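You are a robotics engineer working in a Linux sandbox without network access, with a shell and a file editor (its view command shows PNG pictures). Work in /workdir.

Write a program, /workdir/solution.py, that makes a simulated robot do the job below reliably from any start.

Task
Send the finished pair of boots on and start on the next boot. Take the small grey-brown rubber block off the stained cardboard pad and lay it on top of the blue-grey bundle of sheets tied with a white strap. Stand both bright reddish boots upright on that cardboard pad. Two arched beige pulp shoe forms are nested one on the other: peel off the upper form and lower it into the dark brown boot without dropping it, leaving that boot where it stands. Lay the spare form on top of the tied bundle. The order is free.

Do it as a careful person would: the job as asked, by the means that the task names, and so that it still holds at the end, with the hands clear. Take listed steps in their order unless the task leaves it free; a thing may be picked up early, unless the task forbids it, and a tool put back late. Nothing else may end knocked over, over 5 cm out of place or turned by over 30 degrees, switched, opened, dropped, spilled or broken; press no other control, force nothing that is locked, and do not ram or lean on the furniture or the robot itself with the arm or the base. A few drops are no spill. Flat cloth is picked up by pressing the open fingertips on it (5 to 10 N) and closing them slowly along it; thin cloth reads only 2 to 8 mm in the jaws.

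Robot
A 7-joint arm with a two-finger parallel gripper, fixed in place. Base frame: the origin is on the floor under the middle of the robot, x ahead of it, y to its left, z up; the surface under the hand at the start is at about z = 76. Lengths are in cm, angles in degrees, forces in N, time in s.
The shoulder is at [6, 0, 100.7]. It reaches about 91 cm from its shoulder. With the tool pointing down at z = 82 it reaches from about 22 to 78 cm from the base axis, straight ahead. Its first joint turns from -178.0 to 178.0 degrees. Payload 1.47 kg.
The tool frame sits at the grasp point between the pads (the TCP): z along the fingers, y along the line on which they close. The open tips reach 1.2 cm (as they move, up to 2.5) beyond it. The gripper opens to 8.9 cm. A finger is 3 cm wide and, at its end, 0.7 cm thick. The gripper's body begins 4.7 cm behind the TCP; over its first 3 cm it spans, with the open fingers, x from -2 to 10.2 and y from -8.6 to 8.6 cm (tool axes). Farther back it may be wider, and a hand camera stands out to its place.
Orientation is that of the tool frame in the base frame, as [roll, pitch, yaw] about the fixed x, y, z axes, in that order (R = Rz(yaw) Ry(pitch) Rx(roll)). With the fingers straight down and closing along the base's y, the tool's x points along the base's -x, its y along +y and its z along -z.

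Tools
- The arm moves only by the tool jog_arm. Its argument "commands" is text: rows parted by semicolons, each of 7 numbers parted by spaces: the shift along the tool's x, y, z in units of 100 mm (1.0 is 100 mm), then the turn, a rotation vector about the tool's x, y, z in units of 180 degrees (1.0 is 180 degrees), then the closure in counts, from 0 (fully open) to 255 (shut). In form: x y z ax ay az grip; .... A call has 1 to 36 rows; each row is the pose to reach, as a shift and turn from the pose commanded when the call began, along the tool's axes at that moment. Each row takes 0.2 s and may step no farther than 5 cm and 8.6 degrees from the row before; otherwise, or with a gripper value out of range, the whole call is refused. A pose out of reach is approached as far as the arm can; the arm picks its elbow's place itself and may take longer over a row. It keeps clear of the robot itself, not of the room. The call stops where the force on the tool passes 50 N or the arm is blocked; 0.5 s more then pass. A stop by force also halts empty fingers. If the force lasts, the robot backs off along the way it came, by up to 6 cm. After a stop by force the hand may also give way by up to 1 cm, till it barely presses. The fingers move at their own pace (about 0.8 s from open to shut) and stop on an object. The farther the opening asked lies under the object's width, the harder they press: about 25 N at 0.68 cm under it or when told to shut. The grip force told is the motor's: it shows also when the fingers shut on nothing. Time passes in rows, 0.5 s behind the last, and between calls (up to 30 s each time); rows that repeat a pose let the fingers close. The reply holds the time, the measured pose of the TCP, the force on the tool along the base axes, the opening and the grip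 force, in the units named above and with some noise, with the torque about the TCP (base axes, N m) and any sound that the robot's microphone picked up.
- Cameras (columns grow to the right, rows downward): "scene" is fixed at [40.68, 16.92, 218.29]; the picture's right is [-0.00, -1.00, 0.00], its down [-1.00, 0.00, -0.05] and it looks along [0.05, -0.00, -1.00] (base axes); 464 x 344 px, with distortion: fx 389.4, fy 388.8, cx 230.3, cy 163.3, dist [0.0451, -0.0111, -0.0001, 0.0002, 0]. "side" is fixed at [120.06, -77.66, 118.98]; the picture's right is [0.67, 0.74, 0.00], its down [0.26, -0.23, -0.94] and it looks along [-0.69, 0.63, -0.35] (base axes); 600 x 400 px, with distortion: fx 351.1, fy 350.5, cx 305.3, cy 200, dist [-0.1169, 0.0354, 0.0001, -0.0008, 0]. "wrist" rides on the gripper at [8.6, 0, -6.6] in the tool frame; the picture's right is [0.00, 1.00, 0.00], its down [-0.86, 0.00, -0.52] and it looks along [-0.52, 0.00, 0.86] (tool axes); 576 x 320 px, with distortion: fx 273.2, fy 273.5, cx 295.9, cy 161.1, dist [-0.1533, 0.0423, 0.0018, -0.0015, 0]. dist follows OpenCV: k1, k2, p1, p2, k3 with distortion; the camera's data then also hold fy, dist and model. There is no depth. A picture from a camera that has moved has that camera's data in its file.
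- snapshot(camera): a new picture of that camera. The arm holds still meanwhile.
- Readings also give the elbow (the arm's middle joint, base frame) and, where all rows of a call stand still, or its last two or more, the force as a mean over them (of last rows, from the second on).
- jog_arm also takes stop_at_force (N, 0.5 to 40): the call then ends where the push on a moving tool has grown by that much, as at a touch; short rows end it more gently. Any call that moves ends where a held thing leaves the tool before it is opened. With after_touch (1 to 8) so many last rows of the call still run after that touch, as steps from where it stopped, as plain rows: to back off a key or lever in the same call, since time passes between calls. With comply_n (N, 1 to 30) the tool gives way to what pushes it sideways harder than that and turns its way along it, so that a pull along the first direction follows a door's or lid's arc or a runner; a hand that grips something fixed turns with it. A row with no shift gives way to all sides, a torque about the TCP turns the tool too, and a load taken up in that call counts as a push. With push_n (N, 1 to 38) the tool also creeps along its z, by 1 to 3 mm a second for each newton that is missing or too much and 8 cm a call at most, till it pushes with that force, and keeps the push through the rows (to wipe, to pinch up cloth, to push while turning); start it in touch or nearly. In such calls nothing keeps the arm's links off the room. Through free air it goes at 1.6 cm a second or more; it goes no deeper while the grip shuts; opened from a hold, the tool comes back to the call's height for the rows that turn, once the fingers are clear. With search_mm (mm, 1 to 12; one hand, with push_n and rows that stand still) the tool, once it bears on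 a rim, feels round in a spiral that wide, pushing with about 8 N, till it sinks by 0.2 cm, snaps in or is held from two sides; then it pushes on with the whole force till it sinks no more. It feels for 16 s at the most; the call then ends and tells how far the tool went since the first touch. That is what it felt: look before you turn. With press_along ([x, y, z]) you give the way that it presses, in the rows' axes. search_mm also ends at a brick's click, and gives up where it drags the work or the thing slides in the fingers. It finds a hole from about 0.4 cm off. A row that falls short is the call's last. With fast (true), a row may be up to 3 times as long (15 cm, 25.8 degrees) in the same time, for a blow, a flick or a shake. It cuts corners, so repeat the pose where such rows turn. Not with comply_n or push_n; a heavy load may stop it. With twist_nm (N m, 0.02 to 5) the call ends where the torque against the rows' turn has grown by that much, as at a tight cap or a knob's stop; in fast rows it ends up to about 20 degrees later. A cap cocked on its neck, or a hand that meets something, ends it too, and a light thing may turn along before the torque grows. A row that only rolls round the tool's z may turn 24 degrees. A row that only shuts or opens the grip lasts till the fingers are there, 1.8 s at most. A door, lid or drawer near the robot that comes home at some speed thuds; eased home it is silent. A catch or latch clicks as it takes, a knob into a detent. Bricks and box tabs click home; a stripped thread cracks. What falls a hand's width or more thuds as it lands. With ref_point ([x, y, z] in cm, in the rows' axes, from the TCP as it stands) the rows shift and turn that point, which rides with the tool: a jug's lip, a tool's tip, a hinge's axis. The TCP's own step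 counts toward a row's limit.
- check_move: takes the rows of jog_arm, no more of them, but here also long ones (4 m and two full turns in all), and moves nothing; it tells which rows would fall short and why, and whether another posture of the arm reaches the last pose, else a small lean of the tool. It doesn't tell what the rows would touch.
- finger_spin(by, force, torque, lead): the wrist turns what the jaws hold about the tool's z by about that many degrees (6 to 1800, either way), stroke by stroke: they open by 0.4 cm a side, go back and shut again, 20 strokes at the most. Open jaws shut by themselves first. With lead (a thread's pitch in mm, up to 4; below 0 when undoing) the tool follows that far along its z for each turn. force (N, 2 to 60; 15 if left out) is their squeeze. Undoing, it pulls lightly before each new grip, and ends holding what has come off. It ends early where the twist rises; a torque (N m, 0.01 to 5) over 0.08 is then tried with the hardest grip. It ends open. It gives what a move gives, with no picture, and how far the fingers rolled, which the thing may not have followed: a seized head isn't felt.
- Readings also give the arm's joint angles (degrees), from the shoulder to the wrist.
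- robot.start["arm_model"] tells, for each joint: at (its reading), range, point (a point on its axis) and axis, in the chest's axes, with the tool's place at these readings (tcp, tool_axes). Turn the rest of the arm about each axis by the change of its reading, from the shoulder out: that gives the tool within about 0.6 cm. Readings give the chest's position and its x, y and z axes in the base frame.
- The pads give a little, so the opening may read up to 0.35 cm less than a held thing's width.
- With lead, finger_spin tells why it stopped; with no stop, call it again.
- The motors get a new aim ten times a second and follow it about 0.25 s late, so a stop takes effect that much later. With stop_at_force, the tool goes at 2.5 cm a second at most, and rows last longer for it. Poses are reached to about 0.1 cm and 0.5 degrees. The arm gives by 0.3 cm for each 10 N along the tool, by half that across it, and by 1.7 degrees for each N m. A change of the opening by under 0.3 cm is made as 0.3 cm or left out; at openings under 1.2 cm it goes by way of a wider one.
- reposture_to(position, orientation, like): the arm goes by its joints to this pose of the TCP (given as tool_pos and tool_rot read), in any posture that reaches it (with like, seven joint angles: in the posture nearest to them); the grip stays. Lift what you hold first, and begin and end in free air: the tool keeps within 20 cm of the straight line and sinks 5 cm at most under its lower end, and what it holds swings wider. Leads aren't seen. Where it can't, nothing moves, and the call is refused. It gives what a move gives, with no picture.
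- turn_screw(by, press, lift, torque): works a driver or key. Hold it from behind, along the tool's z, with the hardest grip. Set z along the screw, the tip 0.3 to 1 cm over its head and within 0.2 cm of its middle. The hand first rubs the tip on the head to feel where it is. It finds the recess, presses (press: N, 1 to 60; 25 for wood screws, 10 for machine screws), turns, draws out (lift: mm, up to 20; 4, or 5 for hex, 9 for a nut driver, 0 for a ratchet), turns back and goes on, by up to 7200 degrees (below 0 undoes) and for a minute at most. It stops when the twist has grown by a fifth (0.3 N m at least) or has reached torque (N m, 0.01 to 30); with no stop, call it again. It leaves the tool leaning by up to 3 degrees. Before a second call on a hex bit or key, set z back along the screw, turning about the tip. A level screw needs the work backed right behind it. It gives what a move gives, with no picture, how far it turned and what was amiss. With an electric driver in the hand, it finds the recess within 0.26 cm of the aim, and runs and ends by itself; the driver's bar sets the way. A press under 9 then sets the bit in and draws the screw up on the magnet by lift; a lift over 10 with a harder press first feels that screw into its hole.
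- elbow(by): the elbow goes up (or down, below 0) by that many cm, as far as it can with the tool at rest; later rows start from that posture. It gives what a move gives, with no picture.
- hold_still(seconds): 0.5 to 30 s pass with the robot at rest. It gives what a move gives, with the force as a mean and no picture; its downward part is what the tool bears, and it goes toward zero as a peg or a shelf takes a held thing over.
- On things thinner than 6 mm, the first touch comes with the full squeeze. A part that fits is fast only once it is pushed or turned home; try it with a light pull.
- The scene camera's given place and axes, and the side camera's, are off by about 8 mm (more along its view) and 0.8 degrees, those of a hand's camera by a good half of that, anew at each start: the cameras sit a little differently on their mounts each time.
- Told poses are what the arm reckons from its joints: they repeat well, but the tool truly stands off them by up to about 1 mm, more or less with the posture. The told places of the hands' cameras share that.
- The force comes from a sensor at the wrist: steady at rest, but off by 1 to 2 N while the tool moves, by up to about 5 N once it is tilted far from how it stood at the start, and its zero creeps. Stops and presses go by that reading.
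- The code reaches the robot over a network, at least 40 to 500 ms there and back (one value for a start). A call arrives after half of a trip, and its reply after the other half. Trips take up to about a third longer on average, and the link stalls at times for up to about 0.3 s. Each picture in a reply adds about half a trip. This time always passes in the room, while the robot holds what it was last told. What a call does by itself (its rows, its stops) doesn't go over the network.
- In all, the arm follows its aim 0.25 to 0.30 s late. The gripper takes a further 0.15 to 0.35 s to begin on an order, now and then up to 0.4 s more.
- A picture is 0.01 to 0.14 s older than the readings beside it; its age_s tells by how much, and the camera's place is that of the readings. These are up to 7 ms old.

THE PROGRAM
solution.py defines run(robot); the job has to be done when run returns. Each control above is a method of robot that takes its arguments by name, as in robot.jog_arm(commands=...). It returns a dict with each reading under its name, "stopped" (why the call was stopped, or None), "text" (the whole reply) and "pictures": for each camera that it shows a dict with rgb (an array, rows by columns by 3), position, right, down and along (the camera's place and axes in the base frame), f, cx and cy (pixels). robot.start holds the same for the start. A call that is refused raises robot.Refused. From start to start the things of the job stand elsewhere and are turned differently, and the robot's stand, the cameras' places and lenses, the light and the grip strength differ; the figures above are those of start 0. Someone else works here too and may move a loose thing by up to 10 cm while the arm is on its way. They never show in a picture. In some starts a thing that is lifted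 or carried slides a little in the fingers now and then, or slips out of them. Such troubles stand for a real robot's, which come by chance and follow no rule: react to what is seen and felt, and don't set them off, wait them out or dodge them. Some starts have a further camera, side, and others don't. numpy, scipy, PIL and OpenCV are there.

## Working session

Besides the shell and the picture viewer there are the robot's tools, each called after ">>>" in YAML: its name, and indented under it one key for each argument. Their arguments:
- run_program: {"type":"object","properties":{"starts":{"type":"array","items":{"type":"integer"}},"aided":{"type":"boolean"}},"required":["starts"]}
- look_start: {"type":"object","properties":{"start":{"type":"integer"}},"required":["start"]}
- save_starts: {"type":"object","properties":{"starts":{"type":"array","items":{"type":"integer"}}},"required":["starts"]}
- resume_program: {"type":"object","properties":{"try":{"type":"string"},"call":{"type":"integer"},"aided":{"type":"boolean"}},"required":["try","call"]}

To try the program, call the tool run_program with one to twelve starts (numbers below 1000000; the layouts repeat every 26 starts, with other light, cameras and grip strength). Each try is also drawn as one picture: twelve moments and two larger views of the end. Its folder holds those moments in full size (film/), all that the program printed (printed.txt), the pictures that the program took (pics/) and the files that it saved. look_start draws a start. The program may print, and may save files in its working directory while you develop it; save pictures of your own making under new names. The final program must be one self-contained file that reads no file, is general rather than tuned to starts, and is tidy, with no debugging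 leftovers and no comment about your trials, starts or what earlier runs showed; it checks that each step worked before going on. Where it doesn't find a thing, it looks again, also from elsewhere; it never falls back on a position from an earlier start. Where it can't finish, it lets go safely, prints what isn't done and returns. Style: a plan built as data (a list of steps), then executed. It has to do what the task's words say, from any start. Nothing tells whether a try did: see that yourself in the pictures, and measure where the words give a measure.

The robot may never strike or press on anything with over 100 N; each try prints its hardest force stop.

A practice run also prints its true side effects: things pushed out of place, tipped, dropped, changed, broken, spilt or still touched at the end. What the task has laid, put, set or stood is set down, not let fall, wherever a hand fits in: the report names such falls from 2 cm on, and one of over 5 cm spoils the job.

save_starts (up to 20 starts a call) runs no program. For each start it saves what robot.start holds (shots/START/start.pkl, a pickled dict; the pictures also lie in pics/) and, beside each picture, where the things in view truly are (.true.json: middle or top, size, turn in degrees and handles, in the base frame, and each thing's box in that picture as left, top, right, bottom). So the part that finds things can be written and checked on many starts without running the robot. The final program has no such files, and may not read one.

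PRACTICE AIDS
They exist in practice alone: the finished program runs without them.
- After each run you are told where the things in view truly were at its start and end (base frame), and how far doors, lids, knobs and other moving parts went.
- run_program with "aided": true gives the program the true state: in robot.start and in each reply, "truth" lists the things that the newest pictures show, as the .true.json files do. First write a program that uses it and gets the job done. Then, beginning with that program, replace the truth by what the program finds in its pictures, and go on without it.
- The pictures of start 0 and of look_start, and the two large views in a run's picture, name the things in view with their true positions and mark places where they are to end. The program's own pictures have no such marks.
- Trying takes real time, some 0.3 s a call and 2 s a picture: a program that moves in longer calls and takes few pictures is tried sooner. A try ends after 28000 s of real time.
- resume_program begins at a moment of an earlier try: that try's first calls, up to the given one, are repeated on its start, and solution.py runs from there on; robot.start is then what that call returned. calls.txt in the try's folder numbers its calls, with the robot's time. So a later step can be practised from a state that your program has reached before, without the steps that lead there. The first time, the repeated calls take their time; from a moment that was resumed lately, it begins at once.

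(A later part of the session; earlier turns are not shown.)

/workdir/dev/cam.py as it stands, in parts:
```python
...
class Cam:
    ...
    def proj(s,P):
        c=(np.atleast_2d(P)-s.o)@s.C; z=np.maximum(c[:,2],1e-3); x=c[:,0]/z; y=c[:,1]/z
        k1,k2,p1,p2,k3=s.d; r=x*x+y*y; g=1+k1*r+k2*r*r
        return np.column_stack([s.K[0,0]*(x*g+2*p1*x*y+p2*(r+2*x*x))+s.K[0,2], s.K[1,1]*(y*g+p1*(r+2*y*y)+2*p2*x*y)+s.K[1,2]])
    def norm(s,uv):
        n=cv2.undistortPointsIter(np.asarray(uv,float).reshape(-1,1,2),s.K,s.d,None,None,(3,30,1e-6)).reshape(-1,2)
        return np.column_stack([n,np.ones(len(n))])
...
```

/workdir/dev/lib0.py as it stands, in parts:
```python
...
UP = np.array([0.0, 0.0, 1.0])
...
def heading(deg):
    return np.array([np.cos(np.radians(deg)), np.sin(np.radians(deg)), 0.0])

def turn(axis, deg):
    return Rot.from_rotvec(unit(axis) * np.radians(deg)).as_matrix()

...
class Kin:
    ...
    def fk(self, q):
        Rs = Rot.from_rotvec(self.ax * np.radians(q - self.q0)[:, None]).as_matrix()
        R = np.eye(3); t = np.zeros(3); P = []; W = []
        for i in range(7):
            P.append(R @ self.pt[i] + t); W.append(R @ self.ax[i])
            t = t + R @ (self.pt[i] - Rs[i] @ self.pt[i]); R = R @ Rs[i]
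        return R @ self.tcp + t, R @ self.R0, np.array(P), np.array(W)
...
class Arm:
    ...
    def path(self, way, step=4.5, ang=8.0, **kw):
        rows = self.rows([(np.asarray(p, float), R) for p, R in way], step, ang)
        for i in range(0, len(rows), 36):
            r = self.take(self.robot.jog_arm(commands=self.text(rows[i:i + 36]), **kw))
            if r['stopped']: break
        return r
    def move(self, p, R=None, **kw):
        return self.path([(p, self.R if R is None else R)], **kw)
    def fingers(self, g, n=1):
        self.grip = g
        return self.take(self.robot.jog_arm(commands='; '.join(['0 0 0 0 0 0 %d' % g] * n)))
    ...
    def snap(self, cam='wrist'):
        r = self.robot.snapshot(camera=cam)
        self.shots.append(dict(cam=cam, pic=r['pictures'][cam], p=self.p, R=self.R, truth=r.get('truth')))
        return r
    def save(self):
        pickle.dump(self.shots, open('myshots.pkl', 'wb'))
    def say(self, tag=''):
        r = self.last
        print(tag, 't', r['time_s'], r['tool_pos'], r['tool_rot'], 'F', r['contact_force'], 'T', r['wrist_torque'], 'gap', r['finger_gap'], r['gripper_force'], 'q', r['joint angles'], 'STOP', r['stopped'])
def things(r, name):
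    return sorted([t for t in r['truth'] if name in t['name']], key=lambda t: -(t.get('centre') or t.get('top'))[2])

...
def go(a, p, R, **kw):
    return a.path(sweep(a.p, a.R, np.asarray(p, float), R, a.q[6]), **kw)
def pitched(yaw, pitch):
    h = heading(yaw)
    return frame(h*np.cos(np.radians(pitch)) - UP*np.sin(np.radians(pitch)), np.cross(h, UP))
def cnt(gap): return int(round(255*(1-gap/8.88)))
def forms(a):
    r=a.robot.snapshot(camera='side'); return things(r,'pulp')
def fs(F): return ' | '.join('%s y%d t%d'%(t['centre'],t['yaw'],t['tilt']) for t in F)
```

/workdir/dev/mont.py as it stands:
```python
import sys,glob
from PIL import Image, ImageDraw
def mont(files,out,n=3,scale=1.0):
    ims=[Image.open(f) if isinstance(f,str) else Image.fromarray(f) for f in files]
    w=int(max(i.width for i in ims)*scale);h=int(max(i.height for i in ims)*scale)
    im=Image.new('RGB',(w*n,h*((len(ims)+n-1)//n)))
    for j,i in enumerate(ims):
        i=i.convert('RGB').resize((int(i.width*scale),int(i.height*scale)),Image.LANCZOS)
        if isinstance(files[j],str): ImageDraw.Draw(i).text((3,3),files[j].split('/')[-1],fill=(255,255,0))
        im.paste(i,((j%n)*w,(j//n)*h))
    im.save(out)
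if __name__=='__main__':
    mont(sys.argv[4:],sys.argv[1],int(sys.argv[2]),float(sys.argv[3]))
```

View /workdir/dev/m.png

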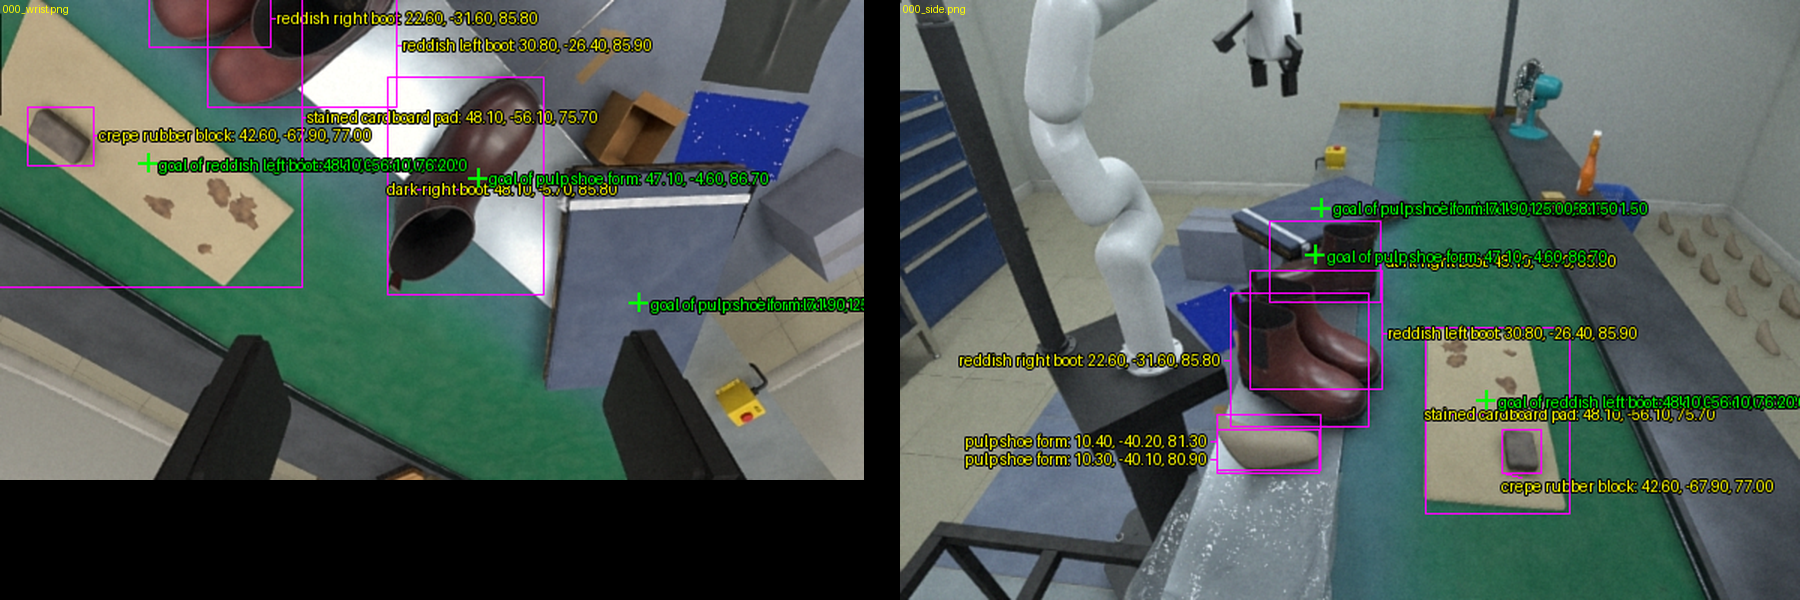

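```bash
cd /workdir; cat >> dev/lib0.py <<'E'
def inboot(a):
    b=things(a.last,'dark')[0]; M=turn(UP,b['yaw']); o=np.array(b['centre']); o[2]=76
    f=min(things(a.last,'pulp'),key=lambda t:np.linalg.norm(t['centre']-o))
    r=a.last
    return 'gap %.2f F%s form %s dy%d t%d boot %s %s'%(r['finger_gap'],(M.T@r['contact_force']).round(1),(M.T@(f['centre']-o)).round(1),f['yaw']-b['yaw'],f['tilt'],fs([b]),'STOP' if r['stopped'] else '')
E
cat > dev/e8.py <<'E'
def run(robot):
    a = Arm(robot)
    ph=45; G=np.array([-5.9,0,6.2])
    def st(tag): 
        r=a.last; print(tag,'gap',r['finger_gap'],r['gripper_force'],r['contact_force'],fs(things(r,'pulp')),r['stopped'] or '')
    ob=np.array([47.9,16.1,76]); yb=10; M=turn(UP,yb)
    def pose(x,z,th):
        R=pitched(yb,ph+th); return ob+M@[x,-.14,z]-2.1*R[:,2],R
    if robot.start['time_s']<1:
        yaw=10; R=pitched(yaw,90); p=np.array([45.7,-26.1,81.0])-heading(yaw)*0.5
        go(a, p+UP*22, R); forms(a); a.move(p,R); a.fingers(255); a.move(p+UP*9,R,step=2)
        p2=p+[19,-9,-.3]
        a.path([(p2+UP*9,R),(p2,R)],step=2); a.fingers(cnt(7.5)); a.move(p2+UP*10,R); st('parked')
        F=max(forms(a),key=lambda t:t['centre'][0])
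        o=np.array(F['centre']); o[2]=F['centre'][2]-4.9; yaw=F['yaw']; h=heading(yaw)
        R = pitched(yaw, ph); tip=o+turn(UP,yaw)@G; p = tip-2.1*R[:,2]
        a.path([(p-R[:,2]*9,R),(p,R)],step=2)
        st('at'); a.fingers(255); st('grip')
        a.move(p+UP*29,R,step=3); st('lift'); a.snap()
        go(a,*pose(-6.8,35,72)); a.say(); a.snap(); a.snap('side'); 
    a.grip=255
    for x,z,th in [(-6,32,72),(-5,29,72),(-3.8,26,72),(-3.1,24,72),(-3.0,22,72),(-3.3,20.5,68),(-3.8,19.5,62),(-4.4,18.7,55),(-5,18,48),(-5.6,17.5,42),(-6.2,17,36),(-6.6,16.5,31),(-6.8,16,27)]:
        a.move(*pose(x,z,th),step=1,ang=3,stop_at_force=6); print((x,z,th),inboot(a))
        if z in(24,19.5,17): a.snap(); a.snap('side')
        if a.last['stopped']: break
    a.fingers(cnt(a.last['finger_gap']+.35)); print('open',inboot(a))
    a.move(a.p-a.R[:,2]*8,step=1); print('back',inboot(a)); a.snap(); a.snap('side')
    a.save()
E
cat dev/lib0.py dev/e8.py > solution.py
cat > dev/v1.py <<'E'
import sys,glob; sys.path.insert(0,'/workdir/dev')
from mont import *; import pickle, numpy as np, cv2
d=sorted(glob.glob('/workdir/runs/*'))[-1]
S=pickle.load(open(d+'/myshots.pkl','rb'))
B=[cv2.resize(s['pic']['rgb'][60:220,220:380],None,fx=2,fy=2) for s in S if s['cam']=='side']
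ims=[s['pic']['rgb'][:,136:456] for s in S if s['cam']=='wrist'][-len(B):]+B
mont(ims,'/workdir/dev/m.png',len(ims)//2,1)
E
```

```text
(no output)
```

>>> run_program:
  starts: [3]
  aided: true

```text
start 3: the program ran to its end; ended at 52 s after 39 calls; force stops 0; side effects: form next broken; picture: runs/011_start3/film.png
truly, at the start (base frame, cm): crepe rubber block middle [70.0, 7.0, 77.0], turned -90.0 degrees; tied sheet bundle top [46.3, 60.5, 81.5], turned 86.0 degrees; reddish right boot middle [48.4, -11.3, 85.8], turned -23.0 degrees; stained cardboard pad middle [75.0, -5.0, 75.7], turned -90.0 degrees; reddish left boot middle [50.5, -1.9, 85.9], turned -16.0 degrees; pulp shoe form middle [45.7, -26.1, 81.3], turned 10.0 degrees; dark right boot middle [47.9, 16.1, 85.8], turned 10.0 degrees; pulp shoe form middle [45.7, -26.1, 80.9], turned 10.0 degrees
truly, at the end (base frame, cm): crepe rubber block middle [70.0, 7.0, 77.0], turned -90.0 degrees; tied sheet bundle top [46.3, 60.5, 81.5], turned 86.0 degrees; reddish right boot middle [48.4, -11.3, 85.8], turned -23.0 degrees; stained cardboard pad middle [75.0, -5.0, 75.7], turned -90.0 degrees; reddish left boot middle [50.5, -1.9, 85.9], turned -16.0 degrees; pulp shoe form middle [44.2, 15.0, 84.7], turned 7.0 degrees; dark right boot middle [47.6, 16.0, 85.8], turned 10.0 degrees; pulp shoe form middle [45.6, -26.0, 80.9], turned 10.0 degrees
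parked gap 7.55 0.0 [-0.2, 0.4, 0.1] [45.6, -26.0, 80.9] y10 t3 | [64.6, -35.1, 80.4] y10 t3 
at gap 7.55 0.2 [0.1, -0.2, 0.1] [45.6, -26.0, 80.9] y10 t3 | [64.6, -35.1, 80.4] y10 t3 
grip gap 4.99 23.8 [-0.4, 0.1, 0.2] [45.6, -26.0, 80.9] y10 t3 | [64.6, -35.0, 80.4] y9 t4 
lift gap 4.99 24.0 [-0.1, 0.0, -0.3] [64.6, -35.1, 109.4] y9 t4 | [45.6, -26.0, 80.9] y10 t3 
 t 29.6 [42.28, 14.95, 112.74] [179.8, 26.8, 9.9] F [-0.1, 0.3, 0.1] T [-0.08, -0.03, 0.03] gap 4.99 24.2 q [-5.3, 9.4, 28.2, 79.1, 1.8, 118.7, 14.2] STOP None
(-6, 32, 72) gap 4.99 F[-0.2  0.1 -0.2] form [-5.3 -0.3 25.9] dy-2 t68 boot [47.9, 16.1, 85.8] y10 t0 
(-5, 29, 72) gap 4.99 F[-0.2  0.3  0.1] form [-4.4 -0.1 22.9] dy-1 t68 boot [47.9, 16.1, 85.8] y10 t0 
(-3.8, 26, 72) gap 4.99 F[-0.1  0.4 -0.1] form [-3.1 -0.2 19.9] dy-1 t68 boot [47.9, 16.1, 85.8] y10 t0 
(-3.1, 24, 72) gap 4.99 F[0.1 0.3 0. ] form [-2.5 -0.2 17.9] dy-2 t68 boot [47.9, 16.1, 85.8] y10 t0 
(-3.0, 22, 72) gap 4.99 F[-0.3  0.5 -0.1] form [-2.4 -0.3 15.9] dy-2 t68 boot [47.9, 16.1, 85.8] y10 t0 
(-3.3, 20.5, 68) gap 4.99 F[-0.2  0.2  0.2] form [-2.3 -0.1 14.5] dy-1 t64 boot [47.9, 16.1, 85.8] y10 t0 
(-3.8, 19.5, 62) gap 4.99 F[-0.1  0.4  0.2] form [-2.1 -0.2 13.7] dy-1 t58 boot [47.9, 16.1, 85.8] y10 t0 
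(-4.4, 18.7, 55) gap 4.99 F[-0.5  0.3 -0.2] form [-2.  -0.3 13.1] dy-1 t51 boot [47.9, 16.1, 85.8] y10 t0 
(-5, 18, 48) gap 4.99 F[0.3 0.  0. ] form [-2.  -0.2 12.7] dy-1 t44 boot [47.9, 16.1, 85.8] y10 t0 
(-5.6, 17.5, 42) gap 4.99 F[-0.2 -0.1 -0.2] form [-2.  -0.3 12.5] dy-1 t38 boot [47.9, 16.1, 85.8] y10 t0 
(-6.2, 17, 36) gap 4.99 F[0.  0.6 0.1] form [-2.1 -0.2 12.5] dy-1 t32 boot [47.9, 16.1, 85.8] y10 t0 
(-6.6, 16.5, 31) gap 4.99 F[ 0.1 -0.   0.1] form [-2.2 -0.2 12.4] dy-1 t26 boot [47.9, 16.1, 85.8] y10 t0 
(-6.8, 16, 27) gap 4.99 F[1.5 0.3 2. ] form [-2.  -0.3 12.2] dy-1 t23 boot [47.9, 16.1, 85.8] y10 t0 
open gap 5.31 F[-0.8  0.3  1.7] form [-3.5 -0.5  8.7] dy-2 t15 boot [47.9, 16.1, 85.8] y10 t0 
back gap 5.36 F[-0.1  0.  -0.1] form [-3.5 -0.4  8.7] dy-3 t15 boot [47.6, 16.0, 85.8] y10 t0
```

```bash
cd /workdir; d=$(ls -d runs/* | tail -1); head -6 $d/printed.txt; python3 dev/v1.py; sed -n 12,22p $d/calls.txt
```

```text
parked gap 7.55 0.0 [-0.2, 0.4, 0.1] [45.6, -26.0, 80.9] y10 t3 | [64.6, -35.1, 80.4] y10 t3 
at gap 7.55 0.2 [0.1, -0.2, 0.1] [45.6, -26.0, 80.9] y10 t3 | [64.6, -35.1, 80.4] y10 t3 
grip gap 4.99 23.8 [-0.4, 0.1, 0.2] [45.6, -26.0, 80.9] y10 t3 | [64.6, -35.0, 80.4] y9 t4 
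lift gap 4.99 24.0 [-0.1, 0.0, -0.3] [64.6, -35.1, 109.4] y9 t4 | [45.6, -26.0, 80.9] y10 t3 
 t 29.6 [42.28, 14.95, 112.74] [179.8, 26.8, 9.9] F [-0.1, 0.3, 0.1] T [-0.08, -0.03, 0.03] gap 4.99 24.2 q [-5.3, 9.4, 28.2, 79.1, 1.8, 118.7, 14.2] STOP None
(-6, 32, 72) gap 4.99 F[-0.2  0.1 -0.2] form [-5.3 -0.3 25.9] dy-2 t68 boot [47.9, 16.1, 85.8] y10 t0 
12 25.7 s jog_arm
13 25.8 s snapshot
14 29.6 s jog_arm
15 29.7 s snapshot
16 29.8 s snapshot
17 31.6 s jog_arm
18 33.5 s jog_arm
19 35.4 s jog_arm
20 36.9 s jog_arm
21 37.0 s snapshot
22 37.0 s snapshot
```

View /workdir/dev/m.png

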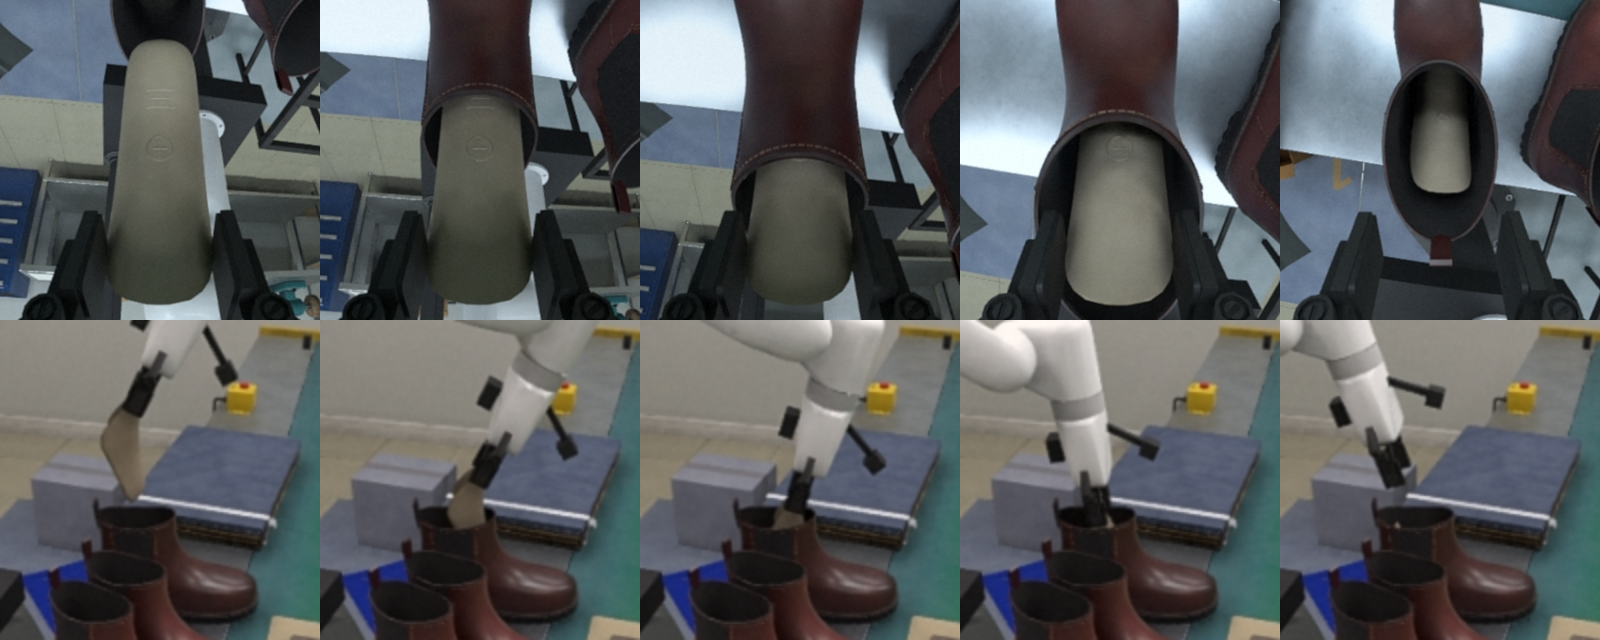

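```bash
cd /workdir; head -12 runs/011_start3/calls.txt; printf 'def run(robot):\n    print(robot.start["text"][:200])\n' > solution.py
```

```text
1 6.2 s jog_arm
2 6.3 s snapshot
3 8.0 s jog_arm
4 10.1 s jog_arm
5 11.7 s jog_arm
6 15.6 s jog_arm
7 16.8 s jog_arm
8 18.2 s jog_arm
9 18.3 s snapshot
10 21.3 s jog_arm
11 23.1 s jog_arm
12 25.7 s jog_arm
```

>>> resume_program:
  try: "011_start3"
  call: 8

```text
start 3: the program ran to its end; ended at 18 s after 0 calls; force stops 0; side effects: none; picture: runs/012_start3/film.png
truly, at the start (base frame, cm): crepe rubber block middle [70.0, 7.0, 77.0], turned -90.0 degrees; tied sheet bundle top [46.3, 60.5, 81.5], turned 86.0 degrees; reddish right boot middle [48.4, -11.3, 85.8], turned -23.0 degrees; stained cardboard pad middle [75.0, -5.0, 75.7], turned -90.0 degrees; reddish left boot middle [50.5, -1.9, 85.9], turned -16.0 degrees; pulp shoe form middle [45.7, -26.1, 81.3], turned 10.0 degrees; dark right boot middle [47.9, 16.1, 85.8], turned 10.0 degrees; pulp shoe form middle [45.7, -26.1, 80.9], turned 10.0 degrees
truly, at the end (base frame, cm): crepe rubber block middle [70.0, 7.0, 77.0], turned -90.0 degrees; tied sheet bundle top [46.3, 60.5, 81.5], turned 86.0 degrees; reddish right boot middle [48.4, -11.3, 85.8], turned -23.0 degrees; stained cardboard pad middle [75.0, -5.0, 75.7], turned -90.0 degrees; reddish left boot middle [50.5, -1.9, 85.9], turned -16.0 degrees; pulp shoe form middle [64.6, -35.1, 80.4], turned 10.0 degrees; dark right boot middle [47.9, 16.1, 85.8], turned 10.0 degrees; pulp shoe form middle [45.6, -26.0, 80.9], turned 10.0 degrees; clear form bag middle [46.4, -50.2, 78.4]
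time_s: 18.2
tool_pos: [64.3, -35.27, 90.75]
tool_rot: [180.0, 0.0, 10.0]
contact_force: [-0.2, 0.4, 0.1]
wrist_torque: [-0.06, -0.03, 0.0]
finger_gap: 7.55
gripper_force: 0.0
joint angles: [-25.0, 49
```

>>> resume_program:
  try: "011_start3"
  call: 14

```text
start 3: the program ran to its end; ended at 30 s after 0 calls; force stops 0; side effects: form next broken; form next is still touched; picture: runs/013_start3/film.png
truly, at the start (base frame, cm): crepe rubber block middle [70.0, 7.0, 77.0], turned -90.0 degrees; tied sheet bundle top [46.3, 60.5, 81.5], turned 86.0 degrees; reddish right boot middle [48.4, -11.3, 85.8], turned -23.0 degrees; stained cardboard pad middle [75.0, -5.0, 75.7], turned -90.0 degrees; reddish left boot middle [50.5, -1.9, 85.9], turned -16.0 degrees; pulp shoe form middle [45.7, -26.1, 81.3], turned 10.0 degrees; dark right boot middle [47.9, 16.1, 85.8], turned 10.0 degrees; pulp shoe form middle [45.7, -26.1, 80.9], turned 10.0 degrees
truly, at the end (base frame, cm): crepe rubber block middle [70.0, 7.0, 77.0], turned -90.0 degrees; tied sheet bundle top [46.3, 60.5, 81.5], turned 86.0 degrees; reddish right boot middle [48.4, -11.3, 85.8], turned -23.0 degrees; stained cardboard pad middle [75.0, -5.0, 75.7], turned -90.0 degrees; reddish left boot middle [50.5, -1.9, 85.9], turned -16.0 degrees; pulp shoe form middle [42.0, 14.8, 104.8], turned 8.0 degrees; dark right boot middle [47.9, 16.1, 85.8], turned 10.0 degrees; pulp shoe form middle [45.6, -26.0, 80.9], turned 10.0 degrees
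time_s: 29.6
tool_pos: [42.29, 14.95, 112.74]
tool_rot: [179.8, 26.8, 9.9]
contact_force: [-0.1, 0.3, 0.1]
wrist_torque: [-0.08, -0.03, 0.03]
finger_gap: 4.99
gripper_force: 23.8
joint angles: [-5.3,
```

>>> resume_program:
  try: "011_start3"
  call: 11

```text
start 3: the program ran to its end; ended at 23 s after 0 calls; force stops 0; side effects: form next broken; form next is still touched; picture: runs/014_start3/film.png
truly, at the start (base frame, cm): crepe rubber block middle [70.0, 7.0, 77.0], turned -90.0 degrees; tied sheet bundle top [46.3, 60.5, 81.5], turned 86.0 degrees; reddish right boot middle [48.4, -11.3, 85.8], turned -23.0 degrees; stained cardboard pad middle [75.0, -5.0, 75.7], turned -90.0 degrees; reddish left boot middle [50.5, -1.9, 85.9], turned -16.0 degrees; pulp shoe form middle [45.7, -26.1, 81.3], turned 10.0 degrees; dark right boot middle [47.9, 16.1, 85.8], turned 10.0 degrees; pulp shoe form middle [45.7, -26.1, 80.9], turned 10.0 degrees
truly, at the end (base frame, cm): crepe rubber block middle [70.0, 7.0, 77.0], turned -90.0 degrees; tied sheet bundle top [46.3, 60.5, 81.5], turned 86.0 degrees; reddish right boot middle [48.4, -11.3, 85.8], turned -23.0 degrees; stained cardboard pad middle [75.0, -5.0, 75.7], turned -90.0 degrees; reddish left boot middle [50.5, -1.9, 85.9], turned -16.0 degrees; pulp shoe form middle [64.6, -35.0, 80.4], turned 9.0 degrees; dark right boot middle [47.9, 16.1, 85.8], turned 10.0 degrees; pulp shoe form middle [45.6, -26.0, 80.9], turned 10.0 degrees; clear form bag middle [46.4, -50.2, 78.4]
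time_s: 23.1
tool_pos: [57.3, -36.33, 83.16]
tool_rot: [-179.7, -44.7, 9.9]
contact_force: [-0.4, 0.1, 0.2]
mean force: [-0.19, 0.02, 0.16]
wrist_torque: [0.06, 0.0, -0.01]
finger_gap: 4.99
gripper_fo
```

```bash
cd /workdir; cat >> dev/lib0.py <<'E'
def gentle(a, g, want=6):
    while g>1.5:
        r=a.fingers(cnt(g))
        if r['gripper_force']>want: break
        g-=0.32
    return r
E
cat > dev/e9.py <<'E'
def run(robot):
    a = Arm(robot); a.grip=cnt(7.5)
    for ph,x,z in [(45,-5.9,6.2),(45,-5.9,7.0),(45,-6.4,7.7),(45,-6.4,8.5),(45,-5.0,6.2),(45,-5,7),(45,-6.8,6.2),(65,-6.5,6.2),(65,-6.5,7),(65,-7,7.7),(65,-7,8.3),(25,-5.9,7),(25,-5.9,7.8),(25,-6.4,8.5),(90,-7,6),(90,-7,7),(90,-7,7.6)]:
        F=max(forms(a),key=lambda t:t['centre'][0])
        o=np.array(F['centre']); o[2]=F['centre'][2]-4.9; yaw=F['yaw']
        R = pitched(yaw, ph); tip=o+turn(UP,yaw)@[x,0,z]; p = tip-2.1*R[:,2]
        a.path([(p-R[:,2]*4,R),(p,R)],step=2)
        r=gentle(a,6.0); g=r['finger_gap'],r['gripper_force']
        r=a.move(p+UP*3,R,step=1); T=max(things(r,'pulp'),key=lambda t:t['centre'][0])
        print(ph,x,z,g,r['finger_gap'],(np.array(T['centre'])-F['centre']).round(1),T['tilt'])
        a.move(p,R,step=1); a.fingers(cnt(7.3)); a.move(p-R[:,2]*4,R)
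E
cat dev/lib0.py dev/e9.py > solution.py
```

```text
(no output)
```

>>> resume_program:
  try: "011_start3"
  call: 8
  aided: true

```text
start 3: the program ran to its end; ended at 261 s after 203 calls; force stops 0; side effects: none; picture: runs/015_start3/film.png
truly, at the start (base frame, cm): crepe rubber block middle [70.0, 7.0, 77.0], turned -90.0 degrees; tied sheet bundle top [46.3, 60.5, 81.5], turned 86.0 degrees; reddish right boot middle [48.4, -11.3, 85.8], turned -23.0 degrees; stained cardboard pad middle [75.0, -5.0, 75.7], turned -90.0 degrees; reddish left boot middle [50.5, -1.9, 85.9], turned -16.0 degrees; pulp shoe form middle [45.7, -26.1, 81.3], turned 10.0 degrees; dark right boot middle [47.9, 16.1, 85.8], turned 10.0 degrees; pulp shoe form middle [45.7, -26.1, 80.9], turned 10.0 degrees
truly, at the end (base frame, cm): crepe rubber block middle [70.0, 7.0, 77.0], turned -90.0 degrees; tied sheet bundle top [46.3, 60.5, 81.5], turned 86.0 degrees; reddish right boot middle [48.4, -11.3, 85.8], turned -23.0 degrees; stained cardboard pad middle [75.0, -5.0, 75.7], turned -90.0 degrees; reddish left boot middle [50.5, -1.9, 85.9], turned -16.0 degrees; pulp shoe form middle [65.1, -35.6, 80.4], turned 1.0 degrees; dark right boot middle [47.9, 16.1, 85.8], turned 10.0 degrees; pulp shoe form middle [45.6, -26.0, 80.9], turned 10.0 degrees; clear form bag middle [46.2, -50.1, 78.1]
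45 -5.9 6.2 (5.57, 13.9) 5.57 [0.1 0.  3. ] 3
45 -5.9 7.0 (5.41, 8.0) 5.41 [0.  0.1 3. ] 3
45 -6.4 7.7 (5.09, 8.5) 5.09 [0.  0.  2.8] 3
45 -6.4 8.5 (1.44, 0.1) 1.44 [-0.1  0.   0. ] 3
45 -5.0 6.2 (5.44, 10.5) 5.44 [-0.1  0.   3. ] 4
45 -5 7 (5.12, 10.9) 5.12 [0.1 0.  3. ] 4
45 -6.8 6.2 (5.31, 7.8) 5.31 [0.2 0.  2.8] 3
65 -6.5 6.2 (5.41, 7.6) 5.41 [-0.1 -0.1  2.9] 4
65 -6.5 7 (5.12, 11.2) 5.12 [0.1 0.  2.9] 4
65 -7 7.7 (4.67, 7.2) 4.67 [0.  0.  2.9] 3
65 -7 8.3 (4.32, 6.4) 4.32 [0.1 0.  3. ] 3
25 -5.9 7 (5.47, 13.9) 5.47 [0.1 0.  2.9] 3
25 -5.9 7.8 (5.15, 9.4) 5.63 [-0.7  0.   0. ] 3
25 -6.4 8.5 (1.44, 0.2) 1.44 [ 0.5 -0.1  0. ] 3
90 -7 6 (5.28, 6.6) 5.28 [0.1 0.1 3. ] 4
90 -7 7 (4.96, 7.9) 4.96 [0.1 0.  3. ] 3
90 -7 7.6 (4.67, 7.7) 4.67 [ 0.  -0.1  3.1] 3
```

```bash
cd /workdir; cat > dev/e10.py <<'E'
def run(robot):
    a = Arm(robot); a.grip=cnt(7)
    rng=np.random.default_rng(int(abs(robot.start['pictures']['scene']['position'][0])*100))
    F=things(robot.start,'pulp')[0]
    ph=rng.choice([60,65,70,75]); z=rng.uniform(7.0,8.4); x=-7+rng.uniform(-.4,.4); y=rng.uniform(-.25,.25); dy=rng.uniform(-3,3)
    o=np.array(F['centre']); o[2]=F['centre'][2]-4.9; yaw=F['yaw']
    R = pitched(yaw+dy, ph); tip=o+turn(UP,yaw)@[x,y,z]; p = tip-2.1*R[:,2]
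    go(a,p+UP*22,R); a.path([(p-R[:,2]*4,R),(p,R)],step=3)
    r=gentle(a,5.5); g=r['finger_gap'],r['gripper_force']
    r=a.move(p+UP*3,R,step=1); s=fs(things(r,'pulp'))
    r=a.move(p+UP*10,R,step=1);
    print('RES',ph,np.round([x,y,z,dy],1),g,s,'>>',fs(things(r,'pulp')))
E
cat dev/lib0.py dev/e10.py > solution.py
```

```text
(no output)
```

>>> run_program:
  starts: [0,1,2,3,4,5,6,7]
  aided: true

```text
start 0: the program ran to its end; ended at 16 s after 7 calls; force stops 0; side effects: form next is still touched; picture: runs/016_start0/film.png
truly, at the start (base frame, cm): crepe rubber block middle [77.9, -29.9, 77.0], turned 78.0 degrees; tied sheet bundle top [38.3, 59.0, 81.5], turned 107.0 degrees; reddish right boot middle [38.4, -26.3, 85.8], turned -23.0 degrees; stained cardboard pad middle [75.5, -17.1, 75.7], turned 78.0 degrees; reddish left boot middle [40.5, -16.9, 85.9], turned -16.0 degrees; pulp shoe form middle [35.7, -41.1, 81.3], turned 10.0 degrees; dark right boot middle [38.4, 16.5, 85.8], turned 43.0 degrees; pulp shoe form middle [35.7, -41.1, 80.9], turned 10.0 degrees
truly, at the end (base frame, cm): crepe rubber block middle [77.9, -29.9, 77.0], turned 78.0 degrees; tied sheet bundle top [38.3, 59.0, 81.5], turned 107.0 degrees; reddish right boot middle [38.4, -26.3, 85.8], turned -23.0 degrees; stained cardboard pad middle [75.5, -17.1, 75.7], turned 78.0 degrees; reddish left boot middle [40.5, -16.9, 85.9], turned -16.0 degrees; pulp shoe form middle [35.8, -40.8, 91.3], turned 10.0 degrees; dark right boot middle [38.4, 16.5, 85.8], turned 43.0 degrees; pulp shoe form middle [35.7, -41.0, 80.9], turned 9.0 degrees; clear form bag middle [36.4, -65.2, 78.5]
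RES 60 [-7.   0.2  7.   2.5] (5.17, 6.7) [35.7, -40.9, 84.2] y10 t3 | [35.7, -41.0, 80.9] y9 t3 >> [35.8, -40.8, 91.3] y10 t3 | [35.7, -41.0, 80.9] y9 t3

start 1: the program ran to its end; ended at 28 s after 17 calls; force stops 0; side effects: none; picture: runs/016_start1/film.png
truly, at the start (base frame, cm): crepe rubber block middle [43.1, -66.8, 77.0], turned 41.0 degrees; tied sheet bundle top [71.2, 17.6, 81.5], turned -140.0 degrees; reddish right boot middle [15.6, -38.7, 85.8], turned -68.0 degrees; stained cardboard pad middle [48.9, -55.2, 75.7], turned 41.0 degrees; reddish left boot middle [23.8, -33.5, 85.9], turned -61.0 degrees; pulp shoe form middle [3.3, -47.2, 81.3], turned -35.0 degrees; dark right boot middle [36.6, -17.6, 85.8], turned -70.0 degrees; pulp shoe form middle [3.3, -47.2, 80.9], turned -35.0 degrees
truly, at the end (base frame, cm): crepe rubber block middle [43.1, -66.8, 77.0], turned 41.0 degrees; tied sheet bundle top [71.2, 17.6, 81.5], turned -140.0 degrees; reddish right boot middle [15.6, -38.7, 85.8], turned -68.0 degrees; stained cardboard pad middle [48.9, -55.2, 75.7], turned 41.0 degrees; reddish left boot middle [23.8, -33.5, 85.9], turned -61.0 degrees; pulp shoe form middle [6.8, -48.3, 81.1], turned -26.0 degrees; dark right boot middle [36.6, -17.6, 85.8], turned -70.0 degrees; pulp shoe form middle [6.2, -48.0, 80.9], turned -26.0 degrees; clear form bag middle [-13.3, -64.8, 78.4]
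RES 70 [-6.8  0.   8.3 -2.1] (1.64, 0.0) [6.8, -48.3, 81.1] y-26 t4 | [6.2, -48.0, 80.9] y-26 t3 >> [6.8, -48.3, 81.1] y-26 t4 | [6.2, -48.0, 80.9] y-26 t3

start 2: the program ran to its end; ended at 20 s after 9 calls; force stops 0; side effects: form next is still touched; picture: runs/016_start2/film.png
truly, at the start (base frame, cm): crepe rubber block middle [42.6, -67.9, 77.0], turned 42.0 degrees; tied sheet bundle top [71.9, 25.0, 81.5], turned 3.0 degrees; reddish right boot middle [22.6, -31.6, 85.8], turned -68.0 degrees; stained cardboard pad middle [48.1, -56.1, 75.7], turned 42.0 degrees; reddish left boot middle [30.8, -26.4, 85.9], turned -61.0 degrees; pulp shoe form middle [10.4, -40.2, 81.3], turned -35.0 degrees; dark right boot middle [48.1, -5.7, 85.8], turned 137.0 degrees; pulp shoe form middle [10.3, -40.1, 80.9], turned -35.0 degrees
truly, at the end (base frame, cm): crepe rubber block middle [42.6, -67.9, 77.0], turned 42.0 degrees; tied sheet bundle top [71.9, 25.0, 81.5], turned 3.0 degrees; reddish right boot middle [22.6, -31.6, 85.8], turned -68.0 degrees; stained cardboard pad middle [48.1, -56.1, 75.7], turned 42.0 degrees; reddish left boot middle [30.8, -26.4, 85.9], turned -61.0 degrees; pulp shoe form middle [10.7, -40.2, 91.2], turned -33.0 degrees; dark right boot middle [48.1, -5.7, 85.8], turned 137.0 degrees; pulp shoe form middle [10.4, -40.2, 80.9], turned -34.0 degrees; clear form bag middle [-6.2, -57.7, 78.5]
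RES 75 [-7.  -0.1  7.6 -0. ] (4.64, 14.8) [10.6, -40.3, 84.2] y-34 t4 | [10.4, -40.2, 80.9] y-34 t3 >> [10.7, -40.2, 91.2] y-33 t4 | [10.4, -40.2, 80.9] y-34 t3

start 3: the program ran to its end; ended at 18 s after 8 calls; force stops 0; side effects: form next is still touched; picture: runs/016_start3/film.png
truly, at the start (base frame, cm): crepe rubber block middle [70.0, 7.0, 77.0], turned -90.0 degrees; tied sheet bundle top [46.3, 60.5, 81.5], turned 86.0 degrees; reddish right boot middle [48.4, -11.3, 85.8], turned -23.0 degrees; stained cardboard pad middle [75.0, -5.0, 75.7], turned -90.0 degrees; reddish left boot middle [50.5, -1.9, 85.9], turned -16.0 degrees; pulp shoe form middle [45.7, -26.1, 81.3], turned 10.0 degrees; dark right boot middle [47.9, 16.1, 85.8], turned 10.0 degrees; pulp shoe form middle [45.7, -26.1, 80.9], turned 10.0 degrees
truly, at the end (base frame, cm): crepe rubber block middle [70.0, 7.0, 77.0], turned -90.0 degrees; tied sheet bundle top [46.3, 60.5, 81.5], turned 86.0 degrees; reddish right boot middle [48.4, -11.3, 85.8], turned -23.0 degrees; stained cardboard pad middle [75.0, -5.0, 75.7], turned -90.0 degrees; reddish left boot middle [50.5, -1.9, 85.9], turned -16.0 degrees; pulp shoe form middle [45.8, -26.0, 91.4], turned 10.0 degrees; dark right boot middle [47.9, 16.1, 85.8], turned 10.0 degrees; pulp shoe form middle [45.7, -26.0, 80.9], turned 10.0 degrees; clear form bag middle [46.4, -50.2, 78.5]
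RES 75 [-6.9  0.   7.3  2.6] (4.99, 12.3) [45.8, -26.0, 84.3] y10 t4 | [45.7, -26.0, 80.9] y10 t3 >> [45.8, -26.0, 91.4] y10 t4 | [45.7, -26.0, 80.9] y10 t3

start 4: the program ran to its end; ended at 36 s after 17 calls; force stops 0; side effects: none; picture: runs/016_start4/film.png
truly, at the start (base frame, cm): crepe rubber block middle [75.1, -19.7, 77.0], turned 95.0 degrees; tied sheet bundle top [37.3, 55.1, 81.5], turned 73.0 degrees; reddish right boot middle [38.4, -16.3, 85.8], turned -23.0 degrees; stained cardboard pad middle [69.1, -8.1, 75.7], turned 95.0 degrees; reddish left boot middle [40.5, -6.9, 85.9], turned -15.0 degrees; pulp shoe form middle [35.7, -31.1, 81.3], turned 10.0 degrees; dark right boot middle [37.9, 11.1, 85.8], turned 10.0 degrees; pulp shoe form middle [35.7, -31.1, 80.9], turned 10.0 degrees
truly, at the end (base frame, cm): crepe rubber block middle [75.1, -19.7, 77.0], turned 95.0 degrees; tied sheet bundle top [37.3, 55.1, 81.5], turned 73.0 degrees; reddish right boot middle [38.4, -16.3, 85.8], turned -23.0 degrees; stained cardboard pad middle [69.1, -8.1, 75.7], turned 95.0 degrees; reddish left boot middle [40.5, -6.9, 85.9], turned -15.0 degrees; pulp shoe form middle [38.4, -30.2, 81.1], turned 13.0 degrees; dark right boot middle [37.9, 11.1, 85.8], turned 10.0 degrees; pulp shoe form middle [37.7, -30.4, 80.9], turned 13.0 degrees; clear form bag middle [36.4, -55.2, 78.3]
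RES 65 [-7.3  0.1  8.2 -2.5] (1.64, 0.0) [38.4, -30.2, 81.1] y13 t4 | [37.7, -30.4, 80.9] y13 t3 >> [38.4, -30.2, 81.1] y13 t4 | [37.7, -30.4, 80.9] y13 t3

start 5: the program ran to its end; ended at 20 s after 8 calls; force stops 0; side effects: form next is still touched; picture: runs/016_start5/film.png
truly, at the start (base frame, cm): crepe rubber block middle [76.1, -47.7, 77.0], turned 67.0 degrees; tied sheet bundle top [32.3, 29.1, 81.5], turned -129.0 degrees; reddish right boot middle [33.4, -41.3, 85.8], turned -23.0 degrees; stained cardboard pad middle [76.2, -34.7, 75.7], turned 67.0 degrees; reddish left boot middle [35.5, -31.9, 85.9], turned -16.0 degrees; pulp shoe form middle [30.7, -56.1, 81.3], turned 10.0 degrees; dark right boot middle [32.9, -13.9, 85.8], turned 10.0 degrees
truly, at the end (base frame, cm): crepe rubber block middle [76.1, -47.7, 77.0], turned 67.0 degrees; tied sheet bundle top [32.3, 29.1, 81.5], turned -129.0 degrees; reddish right boot middle [33.4, -41.3, 85.8], turned -23.0 degrees; stained cardboard pad middle [76.2, -34.7, 75.7], turned 67.0 degrees; reddish left boot middle [35.5, -31.9, 85.9], turned -16.0 degrees; pulp shoe form middle [31.1, -56.0, 91.2], turned 12.0 degrees; dark right boot middle [32.9, -13.9, 85.8], turned 10.0 degrees; pulp shoe form middle [30.8, -56.1, 80.9], turned 12.0 degrees; clear form bag middle [31.4, -80.2, 78.5]
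RES 70 [-7.  -0.2  7.2  2. ] (4.88, 8.2) [31.1, -56.0, 84.2] y12 t4 >> [31.1, -56.0, 91.2] y12 t4

start 6: the program ran to its end; ended at 17 s after 8 calls; force stops 0; side effects: form next is still touched; picture: runs/016_start6/film.png
truly, at the start (base frame, cm): crepe rubber block middle [77.3, 49.9, 77.0], turned 143.0 degrees; tied sheet bundle top [2.0, 57.3, 81.5], turned -38.0 degrees; reddish right boot middle [49.3, 12.0, 85.8], turned 22.0 degrees; stained cardboard pad middle [64.8, 53.2, 75.7], turned 143.0 degrees; reddish left boot middle [44.1, 20.2, 85.9], turned 29.0 degrees; pulp shoe form middle [57.8, -0.2, 81.3], turned 55.0 degrees; dark right boot middle [26.4, 35.5, 85.8], turned -132.0 degrees; pulp shoe form middle [57.8, -0.3, 80.9], turned 55.0 degrees
truly, at the end (base frame, cm): crepe rubber block middle [77.3, 49.9, 77.0], turned 143.0 degrees; tied sheet bundle top [2.0, 57.3, 81.5], turned -38.0 degrees; reddish right boot middle [49.3, 12.0, 85.8], turned 22.0 degrees; stained cardboard pad middle [64.8, 53.2, 75.7], turned 143.0 degrees; reddish left boot middle [44.1, 20.2, 85.9], turned 29.0 degrees; pulp shoe form middle [57.9, -0.2, 91.4], turned 55.0 degrees; dark right boot middle [26.4, 35.5, 85.8], turned -132.0 degrees; pulp shoe form middle [57.8, -0.3, 80.9], turned 55.0 degrees; clear form bag middle [75.4, -16.8, 78.5]
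RES 60 [-7.1 -0.1  7.7  2.9] (4.84, 7.3) [57.8, -0.2, 84.2] y54 t3 | [57.8, -0.3, 80.9] y55 t3 >> [57.9, -0.2, 91.4] y55 t4 | [57.8, -0.3, 80.9] y55 t3

start 7: the program ran to its end; ended at 19 s after 9 calls; force stops 0; side effects: none; picture: runs/016_start7/film.png
truly, at the start (base frame, cm): crepe rubber block middle [49.7, -63.6, 77.0], turned -157.0 degrees; tied sheet bundle top [64.0, 4.9, 81.5], turned -2.0 degrees; reddish right boot middle [15.6, -45.8, 85.8], turned -68.0 degrees; stained cardboard pad middle [40.7, -72.9, 75.7], turned -157.0 degrees; reddish left boot middle [23.8, -40.6, 85.9], turned -61.0 degrees; pulp shoe form middle [3.3, -54.3, 81.3], turned -35.0 degrees; dark right boot middle [34.9, -27.4, 85.8], turned -49.0 degrees; pulp shoe form middle [3.3, -54.3, 80.9], turned -35.0 degrees
truly, at the end (base frame, cm): crepe rubber block middle [49.7, -63.6, 77.0], turned -157.0 degrees; tied sheet bundle top [64.0, 4.9, 81.5], turned -2.0 degrees; reddish right boot middle [15.6, -45.8, 85.8], turned -68.0 degrees; stained cardboard pad middle [40.7, -72.9, 75.7], turned -157.0 degrees; reddish left boot middle [23.8, -40.6, 85.9], turned -61.0 degrees; pulp shoe form middle [3.5, -54.5, 81.2], turned -35.0 degrees; dark right boot middle [34.9, -27.4, 85.8], turned -49.0 degrees; pulp shoe form middle [3.1, -54.2, 80.9], turned -35.0 degrees; clear form bag middle [-13.3, -71.9, 78.5]
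RES 65 [-7.1 -0.2  7.2  1.1] (4.64, 12.8) [3.5, -54.5, 81.2] y-35 t4 | [3.1, -54.2, 80.9] y-35 t3 >> [3.5, -54.5, 81.2] y-35 t4 | [3.1, -54.2, 80.9] y-35 t3
```

```bash
cd /workdir; cat > dev/body.py <<'E'
import sys; sys.path.insert(0,'dev')
from lib0 import *; from cam import *; from mont import mont
def spheres(k,q):
    p,R,P,W=k.fk(np.array(q))
    S,E,Wr=P[1],P[3],P[5]
    f0=Wr-34.25*W[4]
    caps=[(S+12*W[2],P[2]-6*W[2],5),(P[2]-6*W[2],E,5),(E,E+7*W[3],5),(E+7*W[3],f0+5*W[4]+6*W[3],4.6),(f0+5*W[4]+6*W[3],f0+12*W[4],4.4),(f0+12*W[4],Wr-13*W[4],4.2),(Wr-13*W[4],Wr-7*W[4]+6*W[5],3),(Wr-7*W[4]+6*W[5],Wr+5*W[5],3),(Wr+4*W[5],Wr-2*W[5],4.6),(Wr,p-24.7*R[:,2],4.6),(p-24.7*R[:,2],p-9*R[:,2],4.2),(p+R@[-5.5,0,-13],p+R@[-5.5,0,-11],2),(p+R@[9,0,-7.5],p+R@[9,0,-7.5],2)]
    return caps
ims=[]
for i,c in [(1,'scene'),(4,'scene'),(7,'scene'),(1,'side'),(2,'side'),(8,'side')]:
    s=pickle.load(open(f'shots/{i}/start.pkl','rb')); k=Kin(s); cam=Cam(s['pictures'][c]); im=cam.rgb.copy(); m=np.zeros(im.shape[:2],np.uint8)
    for a,b,r in spheres(k,s['joint angles']):
        for t in np.linspace(0,1,12):
            x=a+t*(b-a); uv=cam.proj(x)[0]; cv2.circle(m,tuple(int(v) for v in uv),int(cam.K[0,0]*r/((x-cam.o)@cam.C[:,2])),1,-1)
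    cv2.drawContours(im,cv2.findContours(m,cv2.RETR_LIST,1)[0],-1,(255,0,255)); ims.append(im[:344,:464])
mont(ims,'dev/m.png',3,1.1)
E
python3 dev/body.py
```

```text
(no output)
```

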